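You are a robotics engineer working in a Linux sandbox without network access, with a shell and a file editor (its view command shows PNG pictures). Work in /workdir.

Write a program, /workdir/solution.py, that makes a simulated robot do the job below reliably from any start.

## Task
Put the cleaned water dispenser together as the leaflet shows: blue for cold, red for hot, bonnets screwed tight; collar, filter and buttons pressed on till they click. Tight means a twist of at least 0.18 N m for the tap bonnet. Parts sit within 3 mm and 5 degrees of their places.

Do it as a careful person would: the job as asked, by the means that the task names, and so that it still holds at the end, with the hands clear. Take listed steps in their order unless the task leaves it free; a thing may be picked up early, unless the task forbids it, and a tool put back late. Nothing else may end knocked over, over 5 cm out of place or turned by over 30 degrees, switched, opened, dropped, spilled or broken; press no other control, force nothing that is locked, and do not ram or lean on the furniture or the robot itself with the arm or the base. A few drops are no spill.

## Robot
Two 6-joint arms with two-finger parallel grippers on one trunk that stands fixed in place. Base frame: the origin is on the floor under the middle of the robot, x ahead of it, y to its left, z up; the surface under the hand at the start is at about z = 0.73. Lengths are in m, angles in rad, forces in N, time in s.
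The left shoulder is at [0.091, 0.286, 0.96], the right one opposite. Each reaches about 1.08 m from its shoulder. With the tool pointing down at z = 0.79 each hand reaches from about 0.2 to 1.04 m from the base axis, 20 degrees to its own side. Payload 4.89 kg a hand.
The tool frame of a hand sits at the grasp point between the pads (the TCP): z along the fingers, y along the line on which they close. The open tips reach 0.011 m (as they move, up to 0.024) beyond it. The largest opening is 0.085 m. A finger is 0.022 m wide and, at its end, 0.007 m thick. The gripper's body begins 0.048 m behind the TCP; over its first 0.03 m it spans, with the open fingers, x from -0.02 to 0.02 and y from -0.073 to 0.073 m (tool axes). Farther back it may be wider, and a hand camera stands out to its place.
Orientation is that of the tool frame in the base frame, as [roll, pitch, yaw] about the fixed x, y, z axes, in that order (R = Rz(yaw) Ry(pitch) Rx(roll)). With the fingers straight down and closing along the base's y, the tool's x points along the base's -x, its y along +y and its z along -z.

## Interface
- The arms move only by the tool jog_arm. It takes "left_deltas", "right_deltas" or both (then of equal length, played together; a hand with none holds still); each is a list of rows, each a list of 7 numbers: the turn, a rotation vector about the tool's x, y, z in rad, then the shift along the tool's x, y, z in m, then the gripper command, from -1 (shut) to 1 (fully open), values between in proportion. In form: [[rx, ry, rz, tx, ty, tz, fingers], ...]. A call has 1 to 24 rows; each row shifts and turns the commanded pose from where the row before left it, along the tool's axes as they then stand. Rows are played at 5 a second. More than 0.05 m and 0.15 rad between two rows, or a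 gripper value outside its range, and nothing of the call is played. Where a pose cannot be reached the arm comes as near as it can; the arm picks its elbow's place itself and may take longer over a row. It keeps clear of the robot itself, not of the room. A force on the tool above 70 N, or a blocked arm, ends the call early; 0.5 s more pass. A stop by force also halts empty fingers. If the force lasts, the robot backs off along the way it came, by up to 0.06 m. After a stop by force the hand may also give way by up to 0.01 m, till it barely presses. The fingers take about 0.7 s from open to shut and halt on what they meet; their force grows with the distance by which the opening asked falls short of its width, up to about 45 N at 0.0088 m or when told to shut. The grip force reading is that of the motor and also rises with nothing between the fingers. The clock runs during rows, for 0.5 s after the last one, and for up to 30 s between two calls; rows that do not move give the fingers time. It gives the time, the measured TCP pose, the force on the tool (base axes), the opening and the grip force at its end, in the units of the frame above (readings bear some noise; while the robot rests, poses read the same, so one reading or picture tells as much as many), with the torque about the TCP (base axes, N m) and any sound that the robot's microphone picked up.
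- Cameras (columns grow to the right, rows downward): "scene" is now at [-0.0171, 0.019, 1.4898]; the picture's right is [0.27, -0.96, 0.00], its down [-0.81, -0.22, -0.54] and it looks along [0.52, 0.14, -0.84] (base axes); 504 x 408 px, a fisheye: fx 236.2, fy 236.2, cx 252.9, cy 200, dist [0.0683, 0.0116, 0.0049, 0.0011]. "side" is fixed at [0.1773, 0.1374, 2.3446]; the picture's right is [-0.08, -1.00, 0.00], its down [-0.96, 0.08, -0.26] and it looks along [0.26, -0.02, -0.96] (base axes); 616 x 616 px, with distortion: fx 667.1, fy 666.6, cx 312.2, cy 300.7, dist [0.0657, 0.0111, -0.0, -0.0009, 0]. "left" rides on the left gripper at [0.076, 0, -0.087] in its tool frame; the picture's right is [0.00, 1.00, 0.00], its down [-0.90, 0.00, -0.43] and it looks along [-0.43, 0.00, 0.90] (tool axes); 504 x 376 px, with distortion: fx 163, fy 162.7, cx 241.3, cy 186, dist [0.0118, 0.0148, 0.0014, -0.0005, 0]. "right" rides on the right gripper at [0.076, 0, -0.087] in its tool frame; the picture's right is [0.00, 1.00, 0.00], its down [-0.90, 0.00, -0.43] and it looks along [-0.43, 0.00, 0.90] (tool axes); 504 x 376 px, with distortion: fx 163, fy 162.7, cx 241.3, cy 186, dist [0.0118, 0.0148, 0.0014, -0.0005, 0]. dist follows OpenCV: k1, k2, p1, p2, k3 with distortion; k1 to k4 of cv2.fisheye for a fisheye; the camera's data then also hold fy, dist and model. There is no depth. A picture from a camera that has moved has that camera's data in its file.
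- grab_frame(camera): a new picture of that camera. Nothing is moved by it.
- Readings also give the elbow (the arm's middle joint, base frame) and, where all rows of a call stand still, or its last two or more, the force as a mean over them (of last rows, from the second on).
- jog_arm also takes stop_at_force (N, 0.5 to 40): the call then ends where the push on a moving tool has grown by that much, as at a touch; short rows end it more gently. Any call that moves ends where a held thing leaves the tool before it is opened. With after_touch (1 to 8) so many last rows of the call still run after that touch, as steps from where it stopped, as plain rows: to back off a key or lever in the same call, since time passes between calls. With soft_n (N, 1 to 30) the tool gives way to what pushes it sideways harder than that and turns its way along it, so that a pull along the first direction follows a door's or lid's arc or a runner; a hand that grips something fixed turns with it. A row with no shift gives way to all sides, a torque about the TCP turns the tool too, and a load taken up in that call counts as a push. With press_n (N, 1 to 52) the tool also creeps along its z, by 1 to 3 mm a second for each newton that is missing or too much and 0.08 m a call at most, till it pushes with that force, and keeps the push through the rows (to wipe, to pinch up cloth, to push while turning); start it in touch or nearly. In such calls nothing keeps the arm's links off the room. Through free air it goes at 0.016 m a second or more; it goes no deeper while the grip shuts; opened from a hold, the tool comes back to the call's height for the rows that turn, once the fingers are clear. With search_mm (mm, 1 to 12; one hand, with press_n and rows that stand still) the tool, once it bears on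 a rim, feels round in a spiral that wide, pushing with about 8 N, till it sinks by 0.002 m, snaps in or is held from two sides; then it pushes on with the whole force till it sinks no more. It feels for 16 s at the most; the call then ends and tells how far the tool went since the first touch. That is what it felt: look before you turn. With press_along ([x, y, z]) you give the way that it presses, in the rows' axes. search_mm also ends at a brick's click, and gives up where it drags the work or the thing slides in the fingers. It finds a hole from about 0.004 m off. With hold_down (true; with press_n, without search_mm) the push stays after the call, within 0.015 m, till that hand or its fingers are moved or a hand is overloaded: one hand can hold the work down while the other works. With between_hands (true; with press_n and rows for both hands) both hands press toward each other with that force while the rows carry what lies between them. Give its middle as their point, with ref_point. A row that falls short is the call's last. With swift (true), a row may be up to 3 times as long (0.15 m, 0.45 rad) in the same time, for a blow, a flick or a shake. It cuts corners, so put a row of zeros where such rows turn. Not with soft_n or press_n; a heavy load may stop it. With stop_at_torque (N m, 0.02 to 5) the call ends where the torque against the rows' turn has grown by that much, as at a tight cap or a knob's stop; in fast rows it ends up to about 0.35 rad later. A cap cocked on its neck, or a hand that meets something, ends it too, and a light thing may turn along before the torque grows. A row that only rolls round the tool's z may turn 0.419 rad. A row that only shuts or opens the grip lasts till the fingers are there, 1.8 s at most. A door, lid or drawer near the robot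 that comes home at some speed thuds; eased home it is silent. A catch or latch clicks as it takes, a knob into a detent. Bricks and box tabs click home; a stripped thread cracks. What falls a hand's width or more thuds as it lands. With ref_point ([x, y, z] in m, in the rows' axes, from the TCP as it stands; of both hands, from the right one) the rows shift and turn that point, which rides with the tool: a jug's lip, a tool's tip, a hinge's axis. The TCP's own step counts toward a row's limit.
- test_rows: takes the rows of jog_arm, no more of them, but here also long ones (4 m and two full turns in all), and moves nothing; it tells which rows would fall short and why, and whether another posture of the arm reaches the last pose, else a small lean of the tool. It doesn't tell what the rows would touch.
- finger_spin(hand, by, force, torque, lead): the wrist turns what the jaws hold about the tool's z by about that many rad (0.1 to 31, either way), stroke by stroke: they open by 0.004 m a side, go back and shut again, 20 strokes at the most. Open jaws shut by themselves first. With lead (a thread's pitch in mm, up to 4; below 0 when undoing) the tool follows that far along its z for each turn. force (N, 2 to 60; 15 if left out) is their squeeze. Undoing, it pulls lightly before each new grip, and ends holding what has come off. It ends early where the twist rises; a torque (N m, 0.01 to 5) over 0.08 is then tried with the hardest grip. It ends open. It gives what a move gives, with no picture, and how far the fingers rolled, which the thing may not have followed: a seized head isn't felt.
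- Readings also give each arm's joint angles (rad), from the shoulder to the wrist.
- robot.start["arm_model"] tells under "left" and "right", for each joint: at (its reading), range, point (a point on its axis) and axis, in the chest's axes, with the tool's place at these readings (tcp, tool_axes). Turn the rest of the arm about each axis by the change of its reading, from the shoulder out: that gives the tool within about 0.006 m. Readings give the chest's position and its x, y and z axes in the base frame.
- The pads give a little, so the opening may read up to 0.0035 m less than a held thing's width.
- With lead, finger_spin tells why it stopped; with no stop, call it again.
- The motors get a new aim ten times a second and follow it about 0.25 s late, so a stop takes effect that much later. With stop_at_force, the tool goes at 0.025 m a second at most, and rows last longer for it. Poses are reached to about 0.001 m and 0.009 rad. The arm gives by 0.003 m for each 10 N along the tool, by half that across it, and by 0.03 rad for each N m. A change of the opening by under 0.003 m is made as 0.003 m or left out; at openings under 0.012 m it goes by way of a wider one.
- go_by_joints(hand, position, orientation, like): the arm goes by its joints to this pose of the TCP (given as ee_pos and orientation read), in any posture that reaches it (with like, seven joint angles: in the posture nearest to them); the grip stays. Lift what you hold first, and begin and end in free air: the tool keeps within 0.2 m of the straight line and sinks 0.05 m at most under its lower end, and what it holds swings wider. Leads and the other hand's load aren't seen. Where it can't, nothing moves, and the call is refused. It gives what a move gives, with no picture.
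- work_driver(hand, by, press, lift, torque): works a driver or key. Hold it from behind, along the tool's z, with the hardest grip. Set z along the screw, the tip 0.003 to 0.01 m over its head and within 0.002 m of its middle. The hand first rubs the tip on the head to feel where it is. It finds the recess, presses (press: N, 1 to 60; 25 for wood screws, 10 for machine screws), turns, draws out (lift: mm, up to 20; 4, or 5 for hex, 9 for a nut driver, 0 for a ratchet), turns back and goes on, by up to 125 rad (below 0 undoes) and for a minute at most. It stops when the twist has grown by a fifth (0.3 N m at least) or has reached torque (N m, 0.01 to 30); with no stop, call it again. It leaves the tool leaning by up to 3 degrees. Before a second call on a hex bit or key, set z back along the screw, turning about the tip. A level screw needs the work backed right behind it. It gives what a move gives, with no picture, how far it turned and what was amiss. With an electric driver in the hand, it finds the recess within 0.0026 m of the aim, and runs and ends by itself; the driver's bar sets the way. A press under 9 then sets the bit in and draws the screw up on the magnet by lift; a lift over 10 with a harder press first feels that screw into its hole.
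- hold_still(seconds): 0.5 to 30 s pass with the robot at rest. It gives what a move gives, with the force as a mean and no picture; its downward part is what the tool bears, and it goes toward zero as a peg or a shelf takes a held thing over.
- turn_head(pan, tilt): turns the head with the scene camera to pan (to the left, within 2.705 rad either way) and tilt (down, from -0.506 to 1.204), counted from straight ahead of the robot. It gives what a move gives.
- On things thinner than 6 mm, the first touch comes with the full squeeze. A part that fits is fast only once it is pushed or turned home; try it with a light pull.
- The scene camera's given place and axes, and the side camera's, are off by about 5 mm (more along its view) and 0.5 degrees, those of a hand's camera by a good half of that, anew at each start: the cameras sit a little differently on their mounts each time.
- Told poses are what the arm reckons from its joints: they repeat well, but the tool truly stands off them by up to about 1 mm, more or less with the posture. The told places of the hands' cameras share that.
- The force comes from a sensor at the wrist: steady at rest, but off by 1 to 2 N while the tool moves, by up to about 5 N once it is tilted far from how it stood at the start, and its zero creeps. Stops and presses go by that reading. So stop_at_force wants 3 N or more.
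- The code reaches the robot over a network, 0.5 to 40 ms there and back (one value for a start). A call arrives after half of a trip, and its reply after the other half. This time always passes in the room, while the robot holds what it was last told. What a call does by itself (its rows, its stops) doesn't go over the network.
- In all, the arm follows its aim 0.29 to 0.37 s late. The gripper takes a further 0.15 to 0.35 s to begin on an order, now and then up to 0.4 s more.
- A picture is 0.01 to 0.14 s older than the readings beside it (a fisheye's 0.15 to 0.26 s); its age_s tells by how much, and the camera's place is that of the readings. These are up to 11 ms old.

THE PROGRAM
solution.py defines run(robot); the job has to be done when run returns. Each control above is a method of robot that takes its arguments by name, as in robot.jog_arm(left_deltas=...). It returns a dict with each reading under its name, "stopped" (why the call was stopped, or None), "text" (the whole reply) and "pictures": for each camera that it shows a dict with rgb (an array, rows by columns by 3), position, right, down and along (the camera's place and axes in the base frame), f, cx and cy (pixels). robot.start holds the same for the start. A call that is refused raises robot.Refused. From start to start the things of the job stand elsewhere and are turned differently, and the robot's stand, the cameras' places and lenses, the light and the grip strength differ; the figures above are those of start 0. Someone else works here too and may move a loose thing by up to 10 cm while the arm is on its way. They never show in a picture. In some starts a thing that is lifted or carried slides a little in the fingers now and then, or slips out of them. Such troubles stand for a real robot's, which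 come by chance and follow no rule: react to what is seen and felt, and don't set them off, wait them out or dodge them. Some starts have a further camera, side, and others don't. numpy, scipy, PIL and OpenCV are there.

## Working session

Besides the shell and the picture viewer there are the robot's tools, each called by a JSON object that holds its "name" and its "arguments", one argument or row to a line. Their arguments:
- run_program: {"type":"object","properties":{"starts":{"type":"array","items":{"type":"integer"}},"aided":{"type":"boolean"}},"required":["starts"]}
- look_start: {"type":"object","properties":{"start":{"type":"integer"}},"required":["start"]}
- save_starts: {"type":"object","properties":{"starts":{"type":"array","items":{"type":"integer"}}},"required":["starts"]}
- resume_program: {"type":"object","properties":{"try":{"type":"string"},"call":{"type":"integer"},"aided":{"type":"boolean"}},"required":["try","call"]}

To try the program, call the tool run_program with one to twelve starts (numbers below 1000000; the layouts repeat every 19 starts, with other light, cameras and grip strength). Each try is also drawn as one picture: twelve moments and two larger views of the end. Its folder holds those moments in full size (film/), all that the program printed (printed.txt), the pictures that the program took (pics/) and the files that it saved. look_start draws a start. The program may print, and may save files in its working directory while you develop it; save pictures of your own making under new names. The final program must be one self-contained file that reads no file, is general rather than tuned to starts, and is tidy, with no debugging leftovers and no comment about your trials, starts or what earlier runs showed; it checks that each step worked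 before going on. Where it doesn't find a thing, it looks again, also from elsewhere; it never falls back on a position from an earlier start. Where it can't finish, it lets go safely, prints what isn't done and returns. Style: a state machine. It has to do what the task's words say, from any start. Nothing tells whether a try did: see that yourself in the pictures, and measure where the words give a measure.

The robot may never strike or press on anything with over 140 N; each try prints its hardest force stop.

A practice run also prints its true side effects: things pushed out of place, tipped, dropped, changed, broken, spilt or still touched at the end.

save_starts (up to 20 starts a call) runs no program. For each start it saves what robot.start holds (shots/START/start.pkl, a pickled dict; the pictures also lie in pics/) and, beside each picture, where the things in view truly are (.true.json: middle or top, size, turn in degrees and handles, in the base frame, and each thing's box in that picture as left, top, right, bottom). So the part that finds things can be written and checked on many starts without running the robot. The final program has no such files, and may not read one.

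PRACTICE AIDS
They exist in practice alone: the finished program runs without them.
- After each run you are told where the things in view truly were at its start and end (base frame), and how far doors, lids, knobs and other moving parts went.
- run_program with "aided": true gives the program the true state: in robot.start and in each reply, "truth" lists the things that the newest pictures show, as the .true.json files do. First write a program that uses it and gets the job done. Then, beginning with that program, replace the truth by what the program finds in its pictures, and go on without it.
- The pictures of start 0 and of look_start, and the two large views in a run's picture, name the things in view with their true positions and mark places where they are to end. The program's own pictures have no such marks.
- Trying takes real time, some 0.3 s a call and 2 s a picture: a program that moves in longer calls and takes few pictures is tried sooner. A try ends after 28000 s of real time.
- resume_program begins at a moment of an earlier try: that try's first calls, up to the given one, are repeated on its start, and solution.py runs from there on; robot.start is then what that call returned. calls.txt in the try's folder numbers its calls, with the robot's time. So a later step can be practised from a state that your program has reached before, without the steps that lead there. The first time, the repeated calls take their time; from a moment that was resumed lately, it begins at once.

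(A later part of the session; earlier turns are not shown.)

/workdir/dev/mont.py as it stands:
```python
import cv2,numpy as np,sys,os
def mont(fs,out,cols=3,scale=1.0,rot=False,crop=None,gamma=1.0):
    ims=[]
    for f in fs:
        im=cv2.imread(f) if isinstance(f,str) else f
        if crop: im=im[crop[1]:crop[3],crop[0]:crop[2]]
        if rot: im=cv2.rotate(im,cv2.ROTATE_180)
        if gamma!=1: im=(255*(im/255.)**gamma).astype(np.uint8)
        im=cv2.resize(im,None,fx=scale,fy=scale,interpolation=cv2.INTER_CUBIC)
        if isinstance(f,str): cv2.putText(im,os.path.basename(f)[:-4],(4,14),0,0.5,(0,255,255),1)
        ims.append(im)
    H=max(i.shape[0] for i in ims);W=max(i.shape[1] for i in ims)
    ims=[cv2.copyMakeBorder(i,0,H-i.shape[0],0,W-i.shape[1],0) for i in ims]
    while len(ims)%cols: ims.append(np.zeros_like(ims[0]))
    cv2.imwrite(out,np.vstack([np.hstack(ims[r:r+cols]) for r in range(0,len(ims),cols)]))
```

View /workdir/tmp/leaf.png

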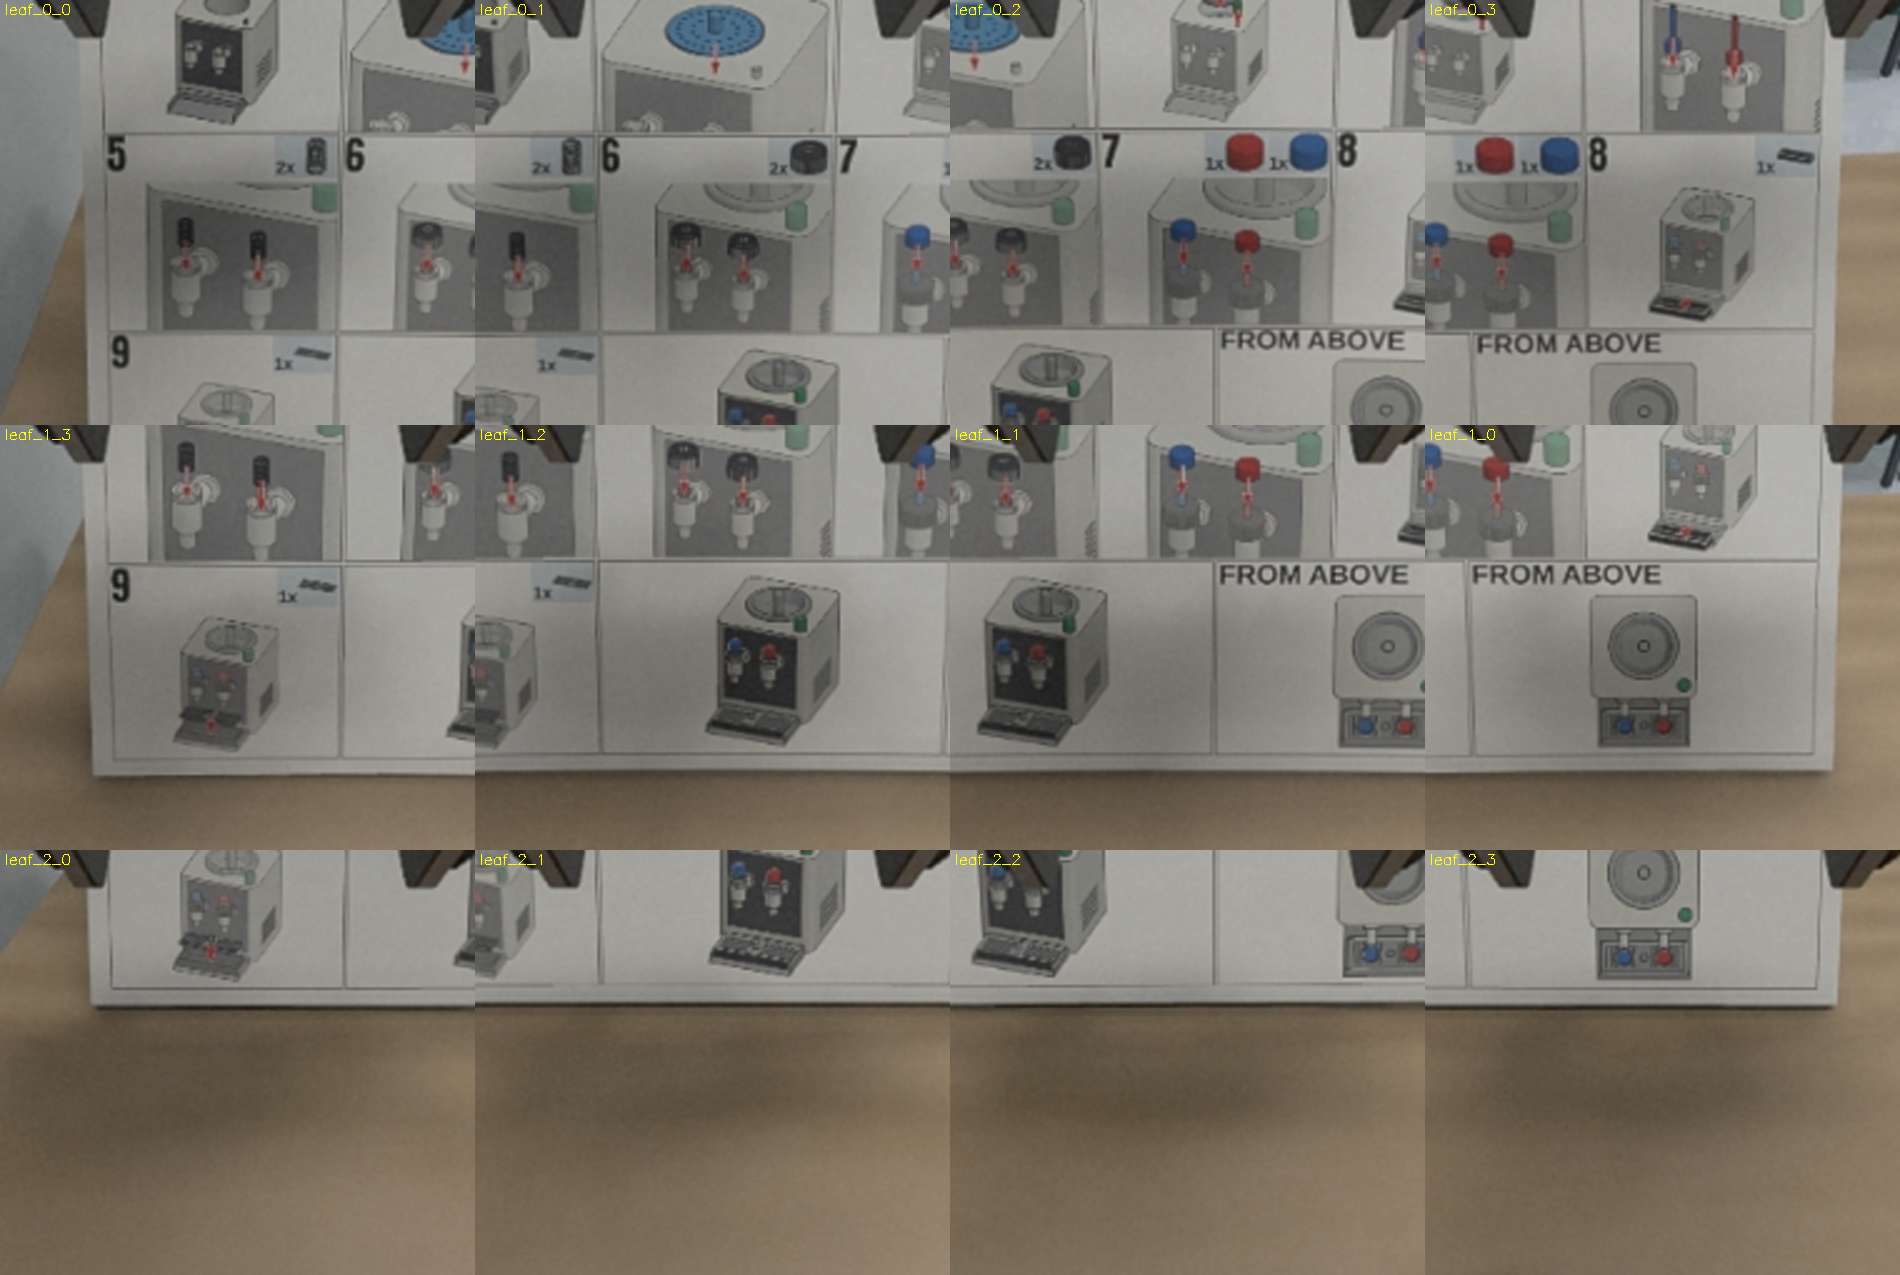

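View /workdir/tmp/disp.png

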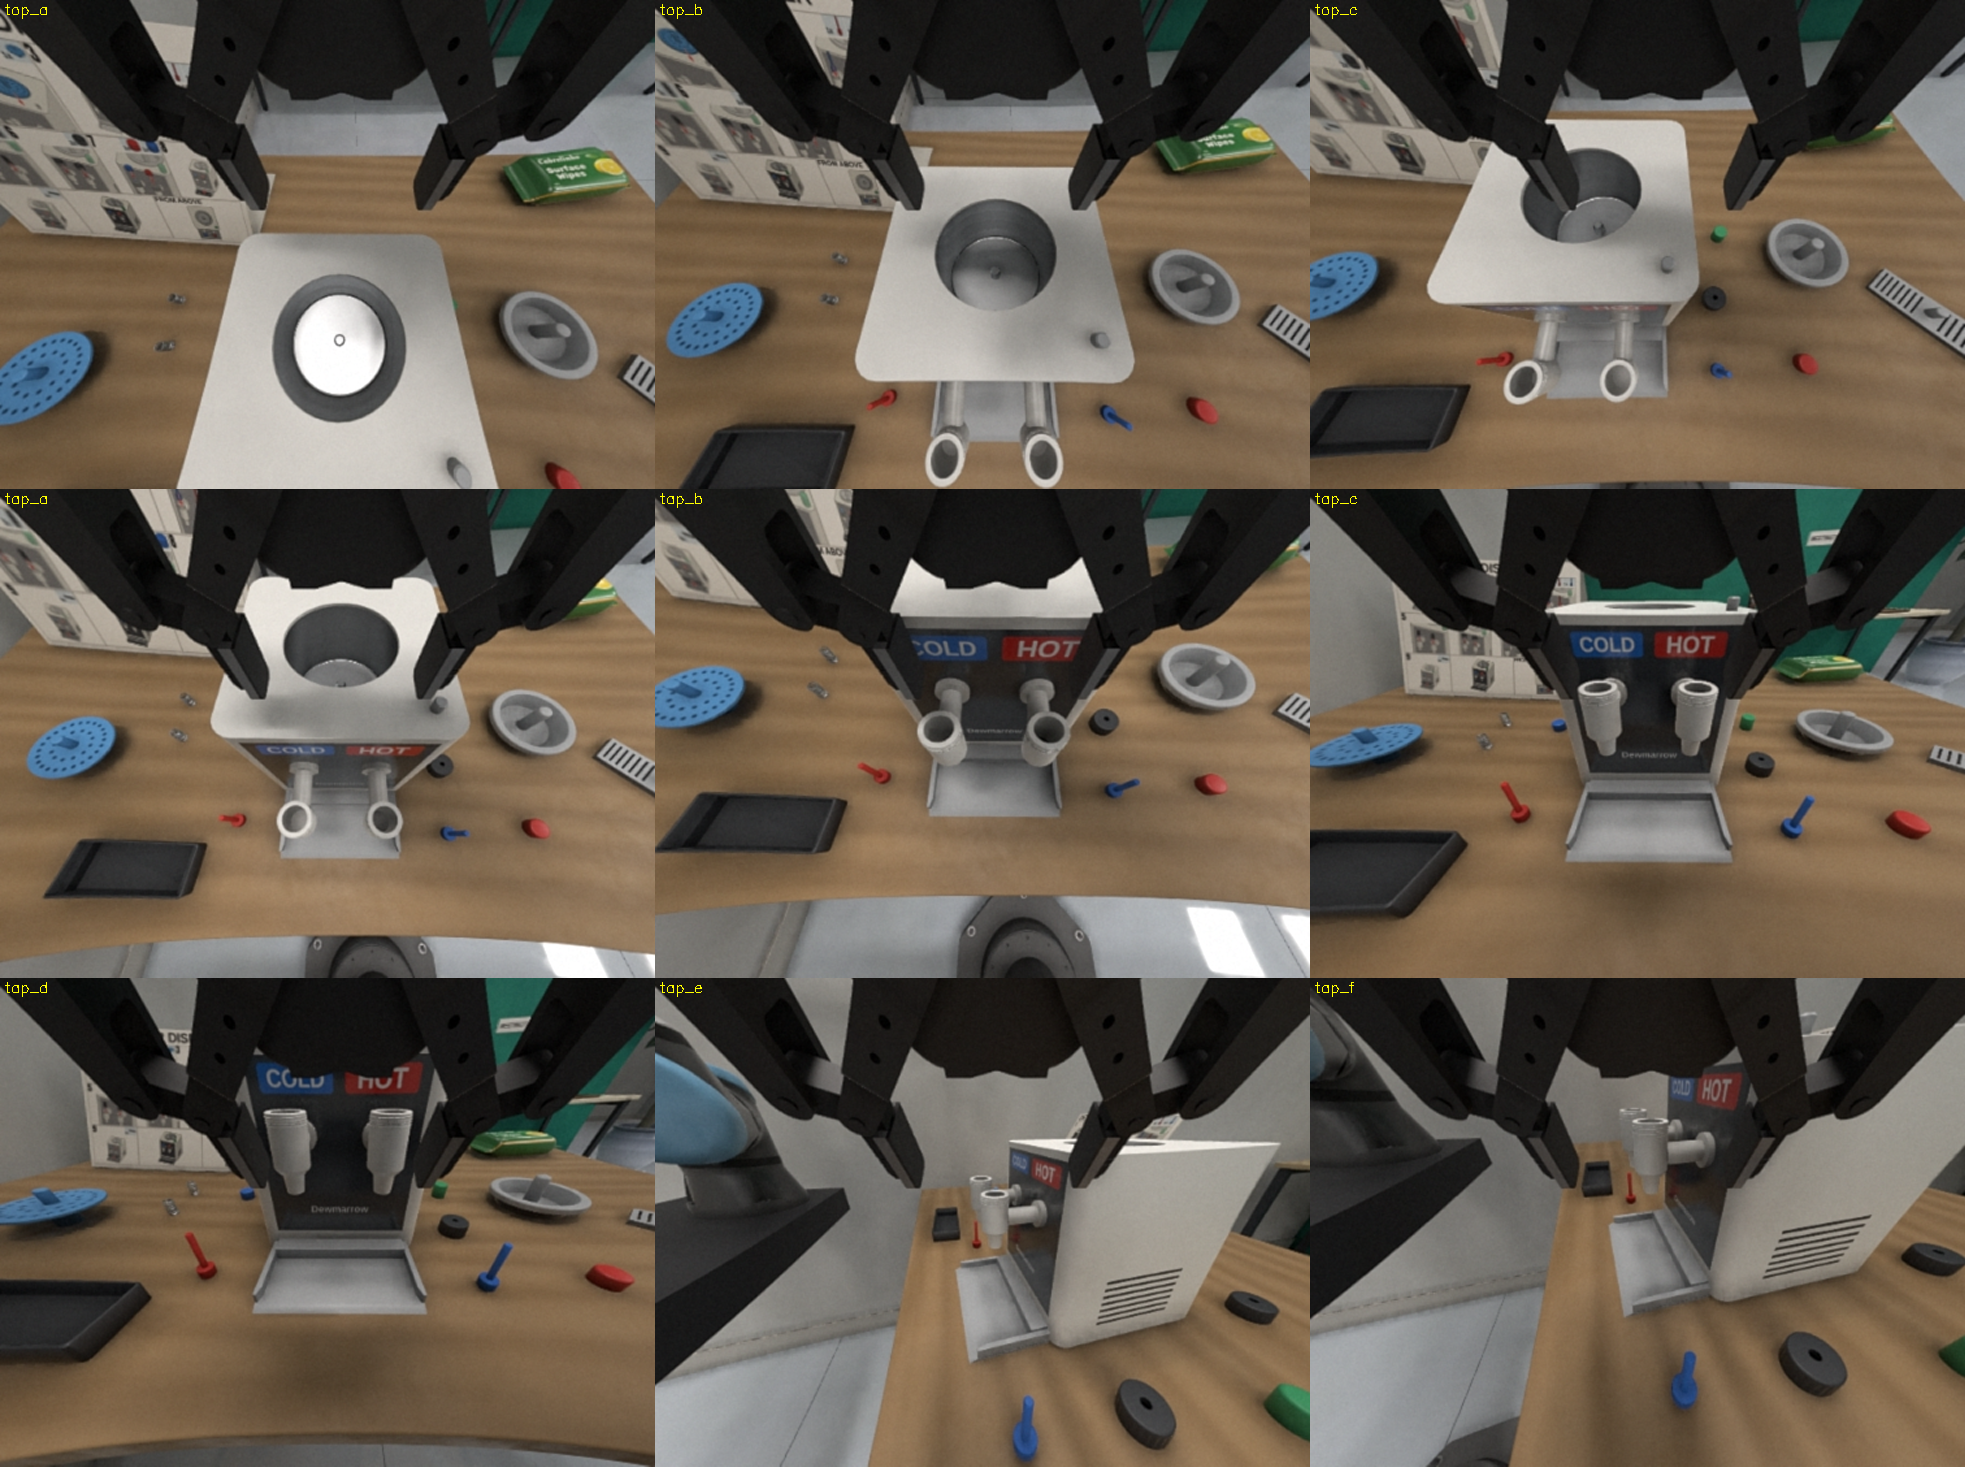

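```bash
cd /workdir/dev; python3 -c "
from mont import *
d='../runs/004_start0/'
mont([d+n+'.png' for n in ['baffle_a','baffle_b','pan_a','pan_b','collar_a','collar_b','grille_a','grille_b']],'../tmp/p1.png',3,2.4,True,(110,30,380,250),0.8)
mont([d+n+'.png' for n in ['spring_a','button_a','valve_a','valve_b','valve2_a','valve2_b','bonnet_a','bonnet_b','filter_a','filter_b','button2_a','button2_b']],'../tmp/p2.png',4,5,True,(195,125,290,225),0.8)
"
```

```text
(no output)
```

View /workdir/tmp/p1.png

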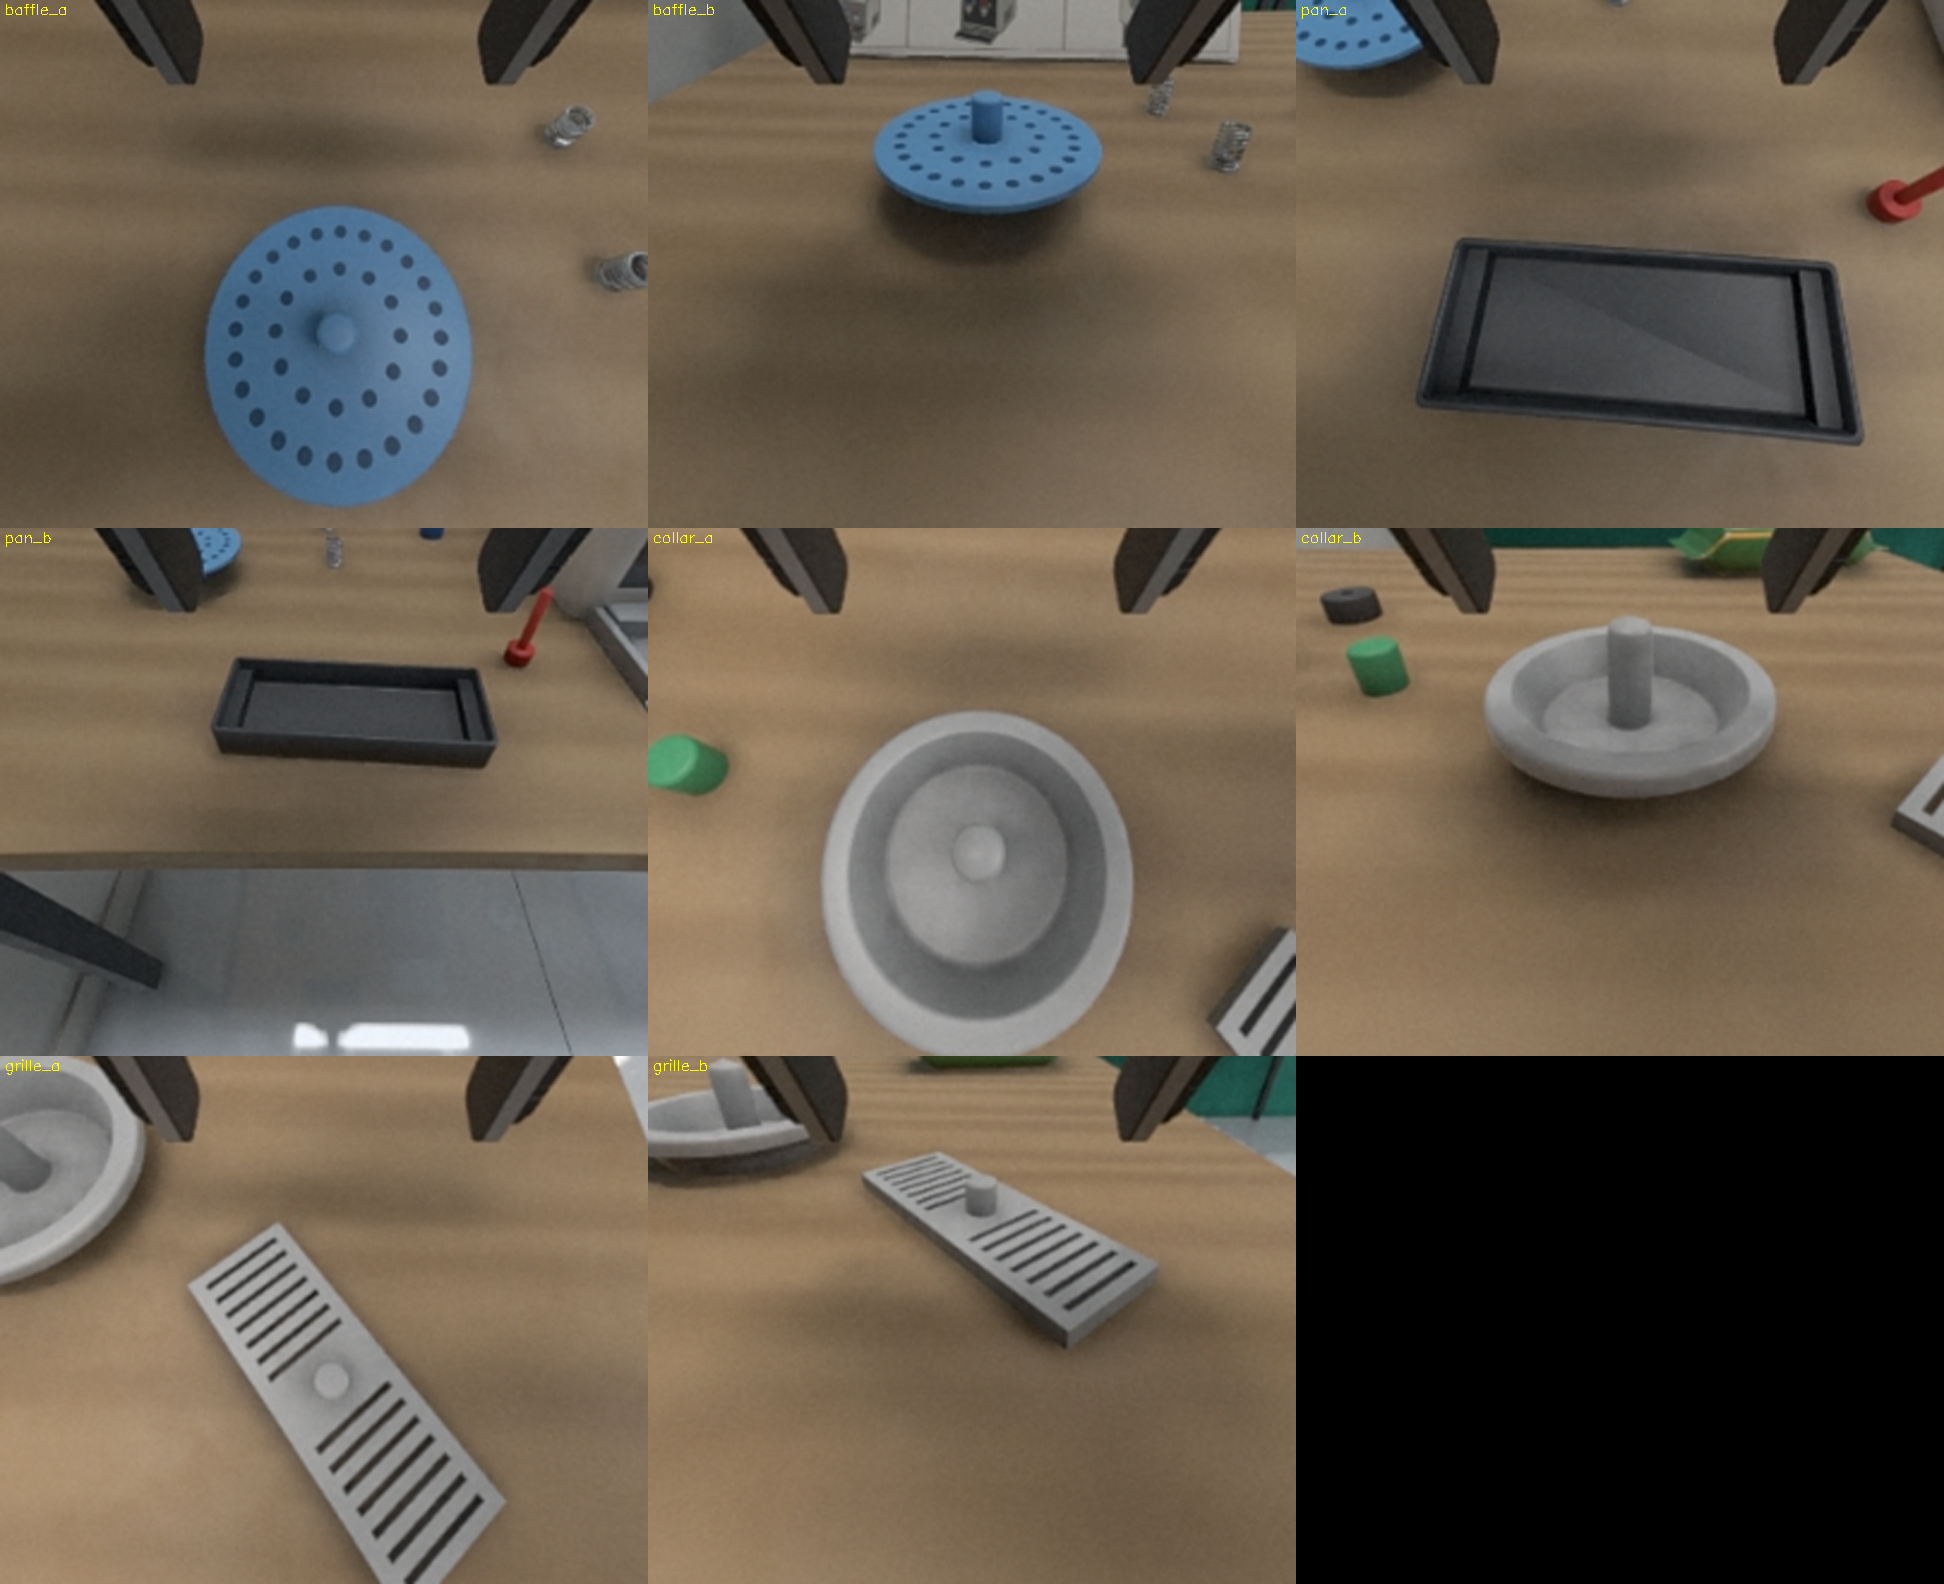

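View /workdir/tmp/p2.png

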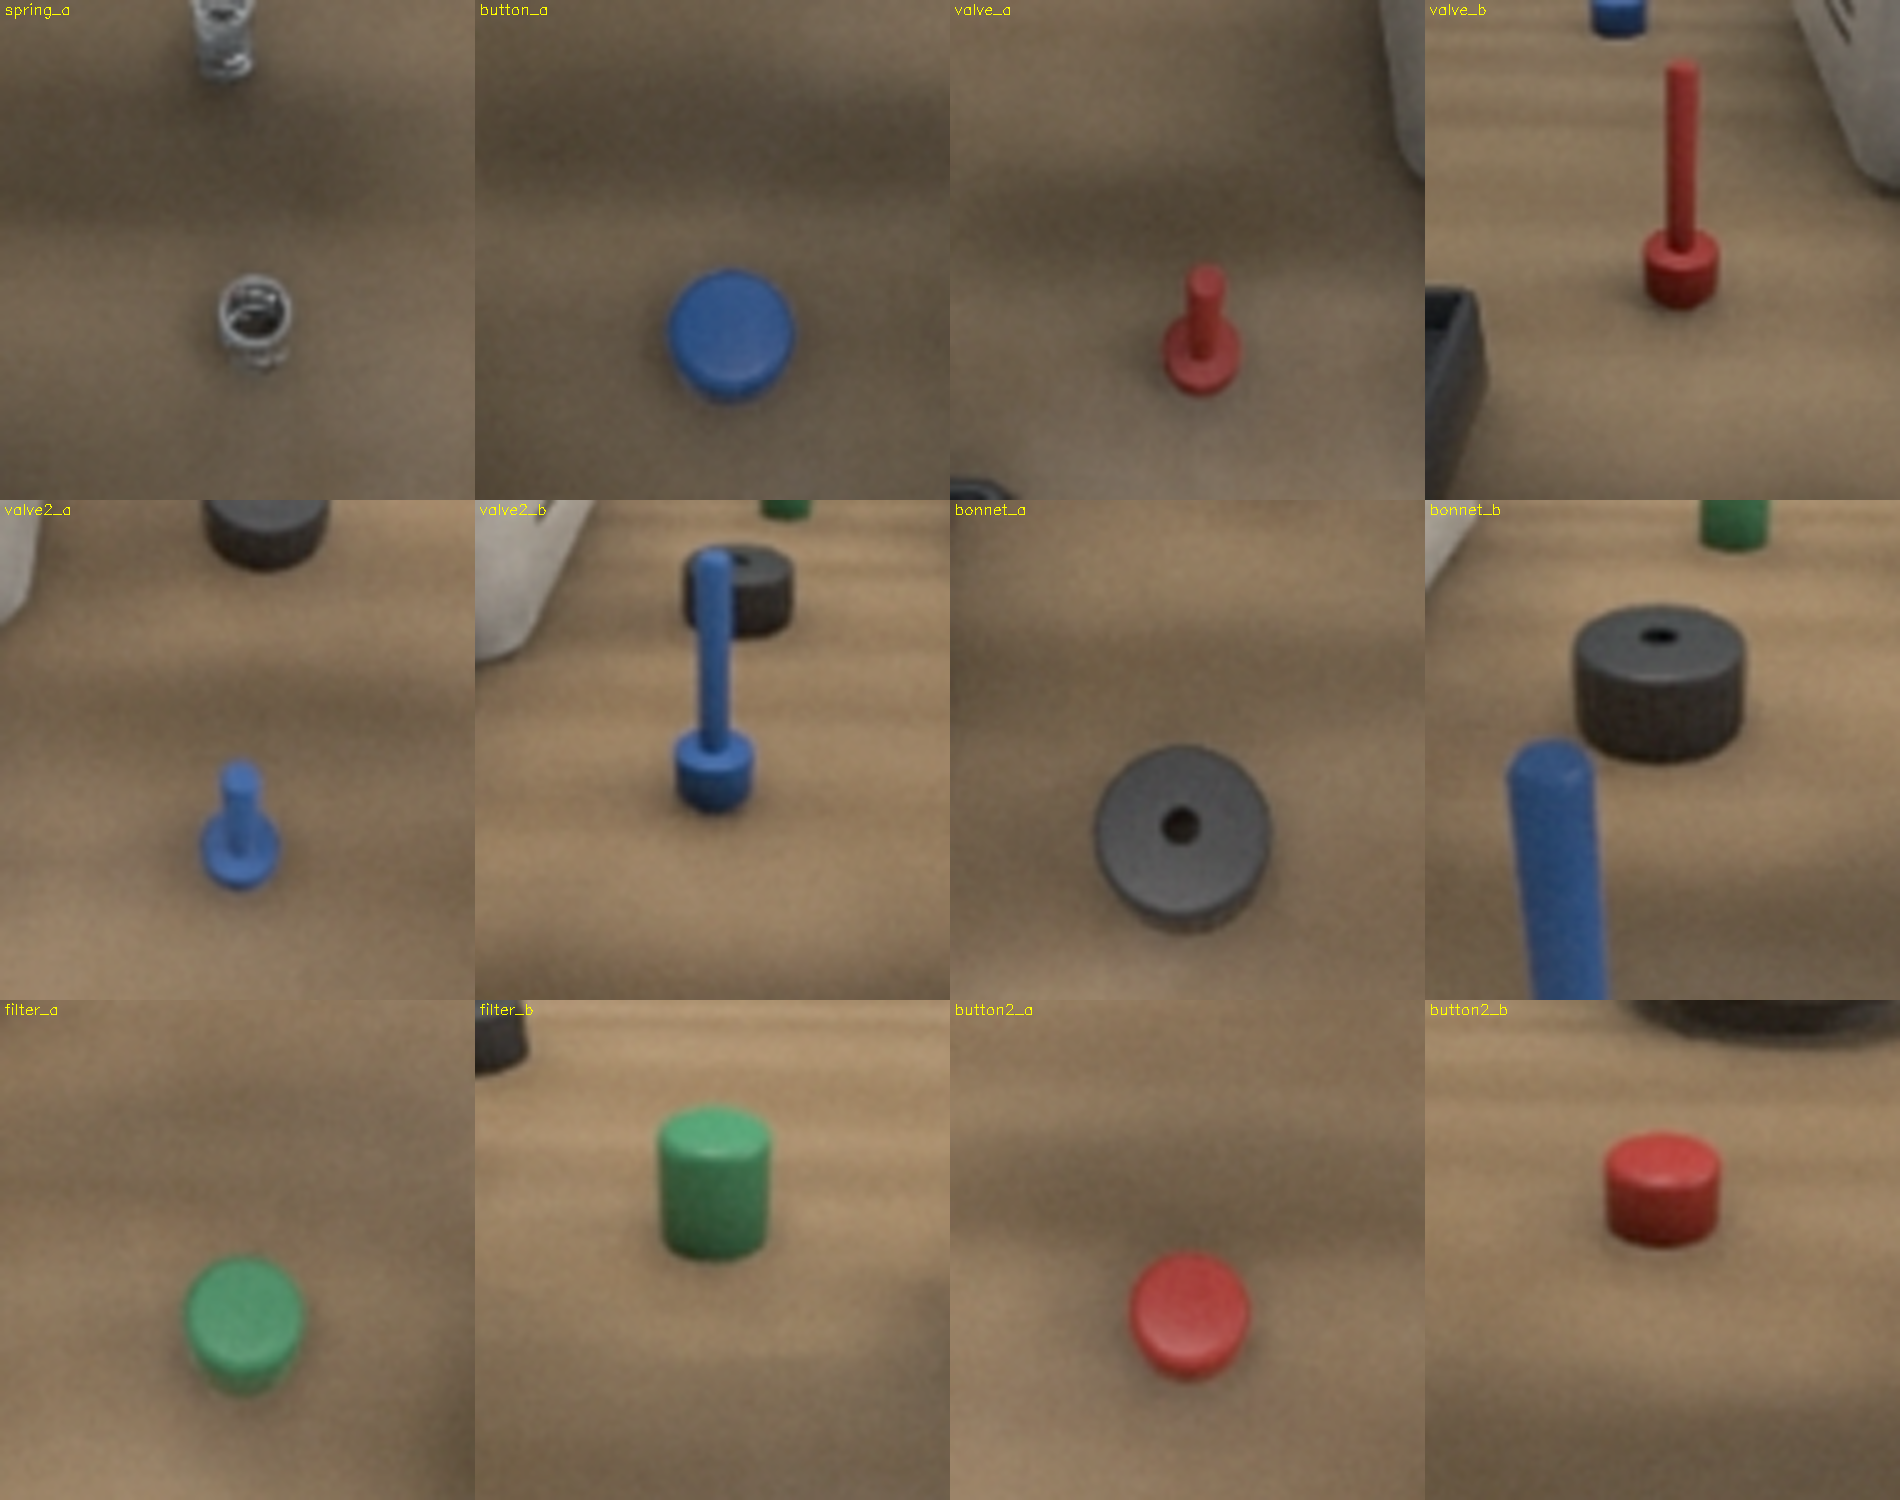

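View /workdir/runs/004_start0/film.png

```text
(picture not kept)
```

```bash
cd /workdir/dev; python3 -c "
from mont import *
import cv2
ims=[]
for s in range(19):
    im=cv2.imread(f'../shots/{s}/pics/000_scene.png'); cv2.putText(im,str(s),(5,20),0,0.7,(0,255,255),2); ims.append(im[:330])
mont(ims,'../tmp/scenes.png',4,1.0)
"
```

```text
(no output)
```

View /workdir/tmp/scenes.png

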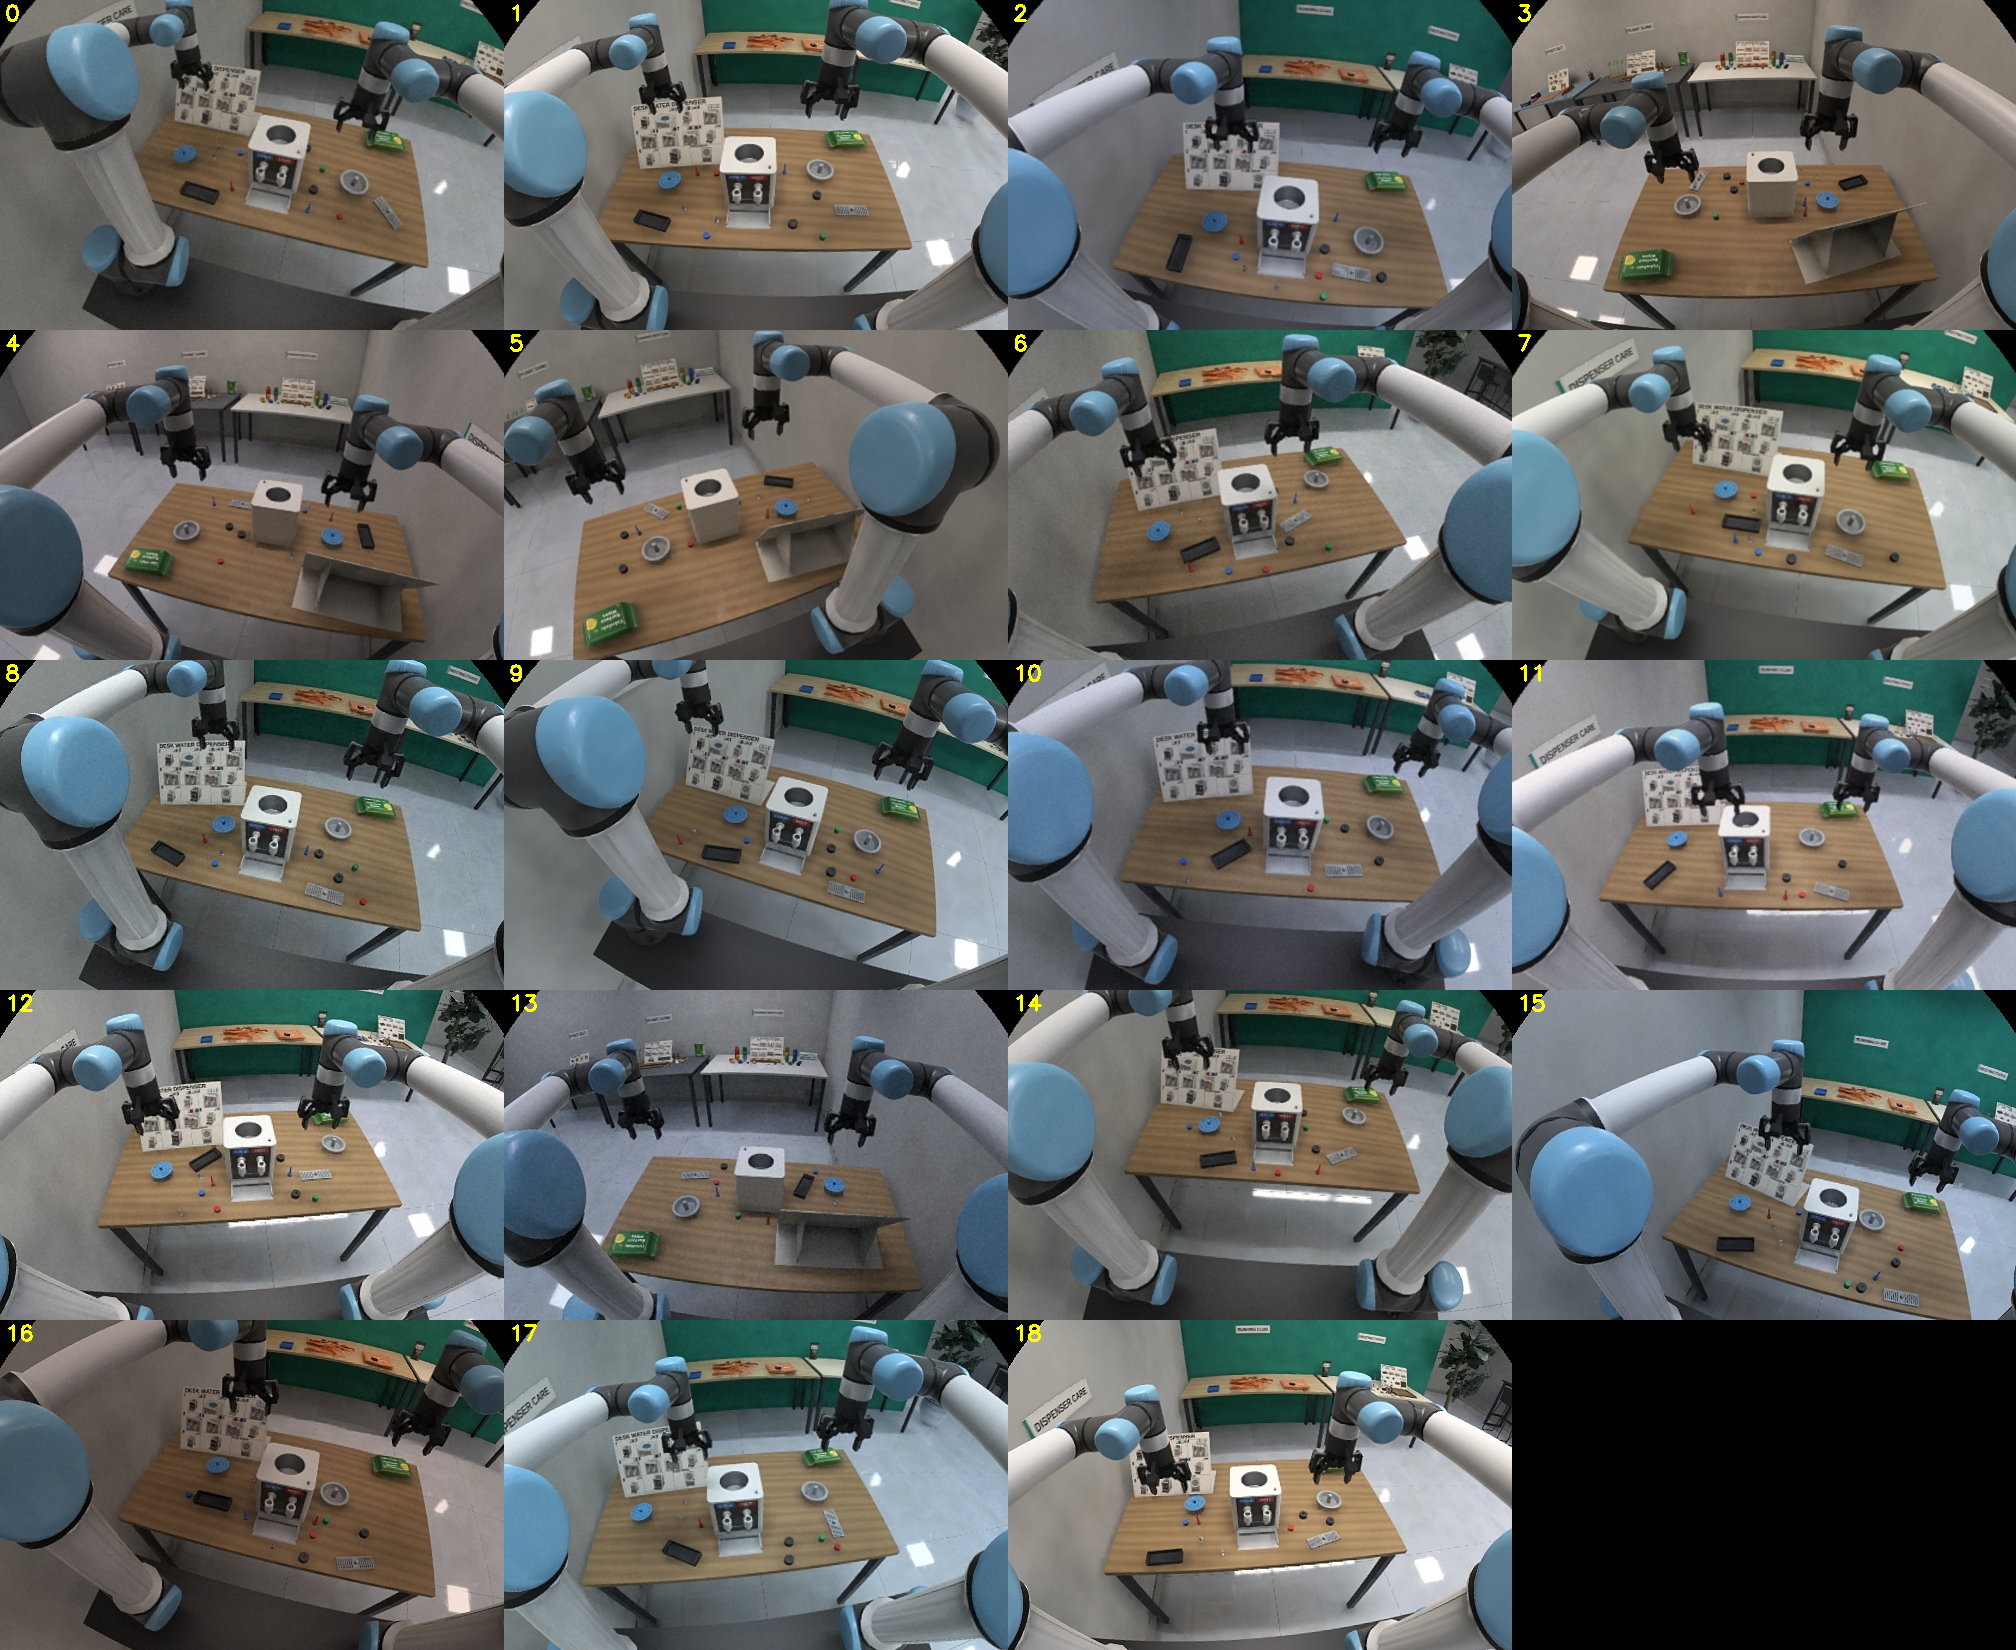

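```bash
cd /workdir/dev; python3 -c "
import pickle,numpy as np
from scipy.spatial.transform import Rotation as Rot
np.set_printoptions(precision=4,suppress=True,linewidth=200)
for s in range(19):
    d=pickle.load(open(f'../shots/{s}/start.pkl','rb'))
    for h in ['left','right']:
        p=d['pictures'][h]; R=Rot.from_euler('xyz',d[h+'_orientation']).as_matrix(); t=np.array(d[h+'_ee_pos'])
        print(s,h[0],R.T@(p['position']-t),R.T@p['along'],R.T@p['right'],p['f'],p['fy'],p['cx'],p['cy'],p['dist'],p['rgb'].shape[:2]) if h=='left' or s<3 else 0
    if s<5: print('    ',d['arm_model']['left']['point'][0],d['chest position'],d['pictures']['scene']['position'],d['pictures']['scene']['f'])
"; python3 -c "import mujoco; print(mujoco.__version__)"
```

```text
0 l [ 0.0772  0.0008 -0.0865] [-0.4319 -0.0002  0.902 ] [0.0002 1.     0.0002] 163.0 162.7 241.3 186.0 [ 0.0118  0.0148  0.0014 -0.0005  0.    ] (376, 504)
0 r [ 0.0758 -0.0011 -0.086 ] [-0.4316 -0.      0.9022] [-0.0004  1.     -0.0001] 163.0 162.7 241.3 186.0 [ 0.0118  0.0148  0.0014 -0.0005  0.    ] (376, 504)
     [0.06, 0.42, 0.0] [-0.0001, -0.0, 0.9599] [-0.0171  0.019   1.4898] 236.2
1 l [ 0.0767  0.0004 -0.0864] [-0.4315  0.0012  0.902 ] [ 0.0014  1.     -0.0007] 163.0 162.7 241.3 186.0 [ 0.0118  0.0148  0.0014 -0.0005  0.    ] (376, 504)
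1 r [ 0.0759 -0.001  -0.0865] [-0.4315  0.0023  0.9021] [ 0.0018  1.     -0.0017] 163.0 162.7 241.3 186.0 [ 0.0118  0.0148  0.0014 -0.0005  0.    ] (376, 504)
     [0.06, 0.42, 0.0] [0.0001, 0.0, 0.96] [-0.0101  0.0022  1.495 ] 236.2
2 l [ 0.0757 -0.0007 -0.0863] [-0.4306  0.0004  0.9025] [0.0012 1.     0.0001] 163.0 162.7 241.3 186.0 [ 0.0118  0.0148  0.0014 -0.0005  0.    ] (376, 504)
2 r [ 0.0763  0.0015 -0.0862] [-0.429  -0.0004  0.9033] [0.0008 1.     0.0008] 163.0 162.7 241.3 186.0 [ 0.0118  0.0148  0.0014 -0.0005  0.    ] (376, 504)
     [0.06, 0.42, 0.0] [0.0002, -0.0, 0.9601] [-0.0059  0.0116  1.5019] 236.2
3 l [ 0.0774 -0.0005 -0.0864] [-0.4327  0.0006  0.9015] [0.0027 1.     0.0006] 163.0 162.7 241.3 186.0 [ 0.0118  0.0148  0.0014 -0.0005  0.    ] (376, 504)
     [0.06, 0.42, 0.0] [0.0001, -0.0, 0.9599] [-0.0028 -0.0031  1.5056] 236.2
4 l [ 0.0776  0.0001 -0.0864] [-0.4306 -0.0024  0.9025] [-0.0001  1.      0.0026] 163.0 162.7 241.3 186.0 [ 0.0118  0.0148  0.0014 -0.0005  0.    ] (376, 504)
     [0.06, 0.42, 0.0] [0.0, 0.0001, 0.9601] [-0.0036  0.019   1.5079] 236.2
5 l [ 0.0756  0.0003 -0.0865] [-0.4306 -0.0013  0.9025] [-0.0014  1.      0.0007] 163.0 162.7 241.3 186.0 [ 0.0118  0.0148  0.0014 -0.0005  0.    ] (376, 504)
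6 l [ 0.0755  0.0007 -0.0863] [-0.4313  0.0003  0.9022] [0.0008 1.     0.    ] 163.0 162.7 241.3 186.0 [ 0.0118  0.0148  0.0014 -0.0005  0.    ] (376, 504)
7 l [ 0.076   0.0007 -0.0868] [-0.4286  0.0002  0.9035] [ 0.0003  1.     -0.0001] 163.0 162.7 241.3 186.0 [ 0.0118  0.0148  0.0014 -0.0005  0.    ] (376, 504)
8 l [ 0.077   0.0001 -0.0864] [-0.4297  0.0003  0.903 ] [0.001  1.     0.0001] 163.0 162.7 241.3 186.0 [ 0.0118  0.0148  0.0014 -0.0005  0.    ] (376, 504)
9 l [ 0.0757  0.0011 -0.0865] [-0.4321 -0.0001  0.9018] [-0.0002  1.      0.    ] 163.0 162.7 241.3 186.0 [ 0.0118  0.0148  0.0014 -0.0005  0.    ] (376, 504)
10 l [ 0.0772  0.0008 -0.0864] [-0.4305 -0.      0.9026] [-0.0017  1.     -0.0007] 163.0 162.7 241.3 186.0 [ 0.0118  0.0148  0.0014 -0.0005  0.    ] (376, 504)
11 l [ 0.0759 -0.001  -0.0865] [-0.4299  0.0007  0.9029] [0.0019 1.     0.0002] 163.0 162.7 241.3 186.0 [ 0.0118  0.0148  0.0014 -0.0005  0.    ] (376, 504)
12 l [ 0.0761  0.0011 -0.0865] [-0.4312 -0.0001  0.9022] [0.0001 1.     0.    ] 163.0 162.7 241.3 186.0 [ 0.0118  0.0148  0.0014 -0.0005  0.    ] (376, 504)
13 l [ 0.0748 -0.0002 -0.0864] [-0.4293 -0.0003  0.9031] [0.0007 1.     0.0006] 163.0 162.7 241.3 186.0 [ 0.0118  0.0148  0.0014 -0.0005  0.    ] (376, 504)
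14 l [ 0.0756 -0.     -0.0863] [-0.4285  0.0005  0.9035] [0.0014 1.     0.0001] 163.0 162.7 241.3 186.0 [ 0.0118  0.0148  0.0014 -0.0005  0.    ] (376, 504)
15 l [ 0.0775  0.     -0.0864] [-0.4315 -0.0005  0.9021] [-0.0026  1.     -0.0006] 163.0 162.7 241.3 186.0 [ 0.0118  0.0148  0.0014 -0.0005  0.    ] (376, 504)
16 l [ 0.0756 -0.0005 -0.0867] [-0.4311  0.0002  0.9023] [0.0007 1.     0.0001] 163.0 162.7 241.3 186.0 [ 0.0118  0.0148  0.0014 -0.0005  0.    ] (376, 504)
17 l [ 0.0757  0.0004 -0.0864] [-0.4312 -0.003   0.9022] [0.0005 1.     0.0035] 163.0 162.7 241.3 186.0 [ 0.0118  0.0148  0.0014 -0.0005  0.    ] (376, 504)
18 l [ 0.077  -0.0006 -0.0865] [-0.4304  0.0001  0.9026] [-0.0004  1.     -0.0002] 163.0 162.7 241.3 186.0 [ 0.0118  0.0148  0.0014 -0.0005  0.    ] (376, 504)
3.10.0
```

{"name": "save_starts", "arguments": {
  "starts": [19,20,21,22,23,24,38,42,57,61,1000,1001,1002,1003]
}}

```text
shots/19: start.pkl, pics/000_scene.true.json, pics/000_right.true.json, pics/000_left.true.json, pics/000_side.true.json
shots/20: start.pkl, pics/000_scene.true.json, pics/000_right.true.json, pics/000_left.true.json, pics/000_side.true.json
shots/21: start.pkl, pics/000_scene.true.json, pics/000_right.true.json, pics/000_left.true.json, pics/000_side.true.json
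shots/22: start.pkl, pics/000_scene.true.json, pics/000_right.true.json, pics/000_left.true.json, pics/000_side.true.json
shots/23: start.pkl, pics/000_scene.true.json, pics/000_right.true.json, pics/000_left.true.json, pics/000_side.true.json
shots/24: start.pkl, pics/000_scene.true.json, pics/000_right.true.json, pics/000_left.true.json, pics/000_side.true.json
shots/38: start.pkl, pics/000_scene.true.json, pics/000_right.true.json, pics/000_left.true.json, pics/000_side.true.json
shots/42: start.pkl, pics/000_scene.true.json, pics/000_right.true.json, pics/000_left.true.json, pics/000_side.true.json
shots/57: start.pkl, pics/000_scene.true.json, pics/000_right.true.json, pics/000_left.true.json, pics/000_side.true.json
shots/61: start.pkl, pics/000_scene.true.json, pics/000_right.true.json, pics/000_left.true.json, pics/000_side.true.json
shots/1000: start.pkl, pics/000_scene.true.json, pics/000_right.true.json, pics/000_left.true.json, pics/000_side.true.json
shots/1001: start.pkl, pics/000_scene.true.json, pics/000_right.true.json, pics/000_left.true.json, pics/000_side.true.json
shots/1002: start.pkl, pics/000_scene.true.json, pics/000_right.true.json, pics/000_left.true.json, pics/000_side.true.json
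shots/1003: start.pkl, pics/000_scene.true.json, pics/000_right.true.json, pics/000_left.true.json, pics/000_side.true.json
```

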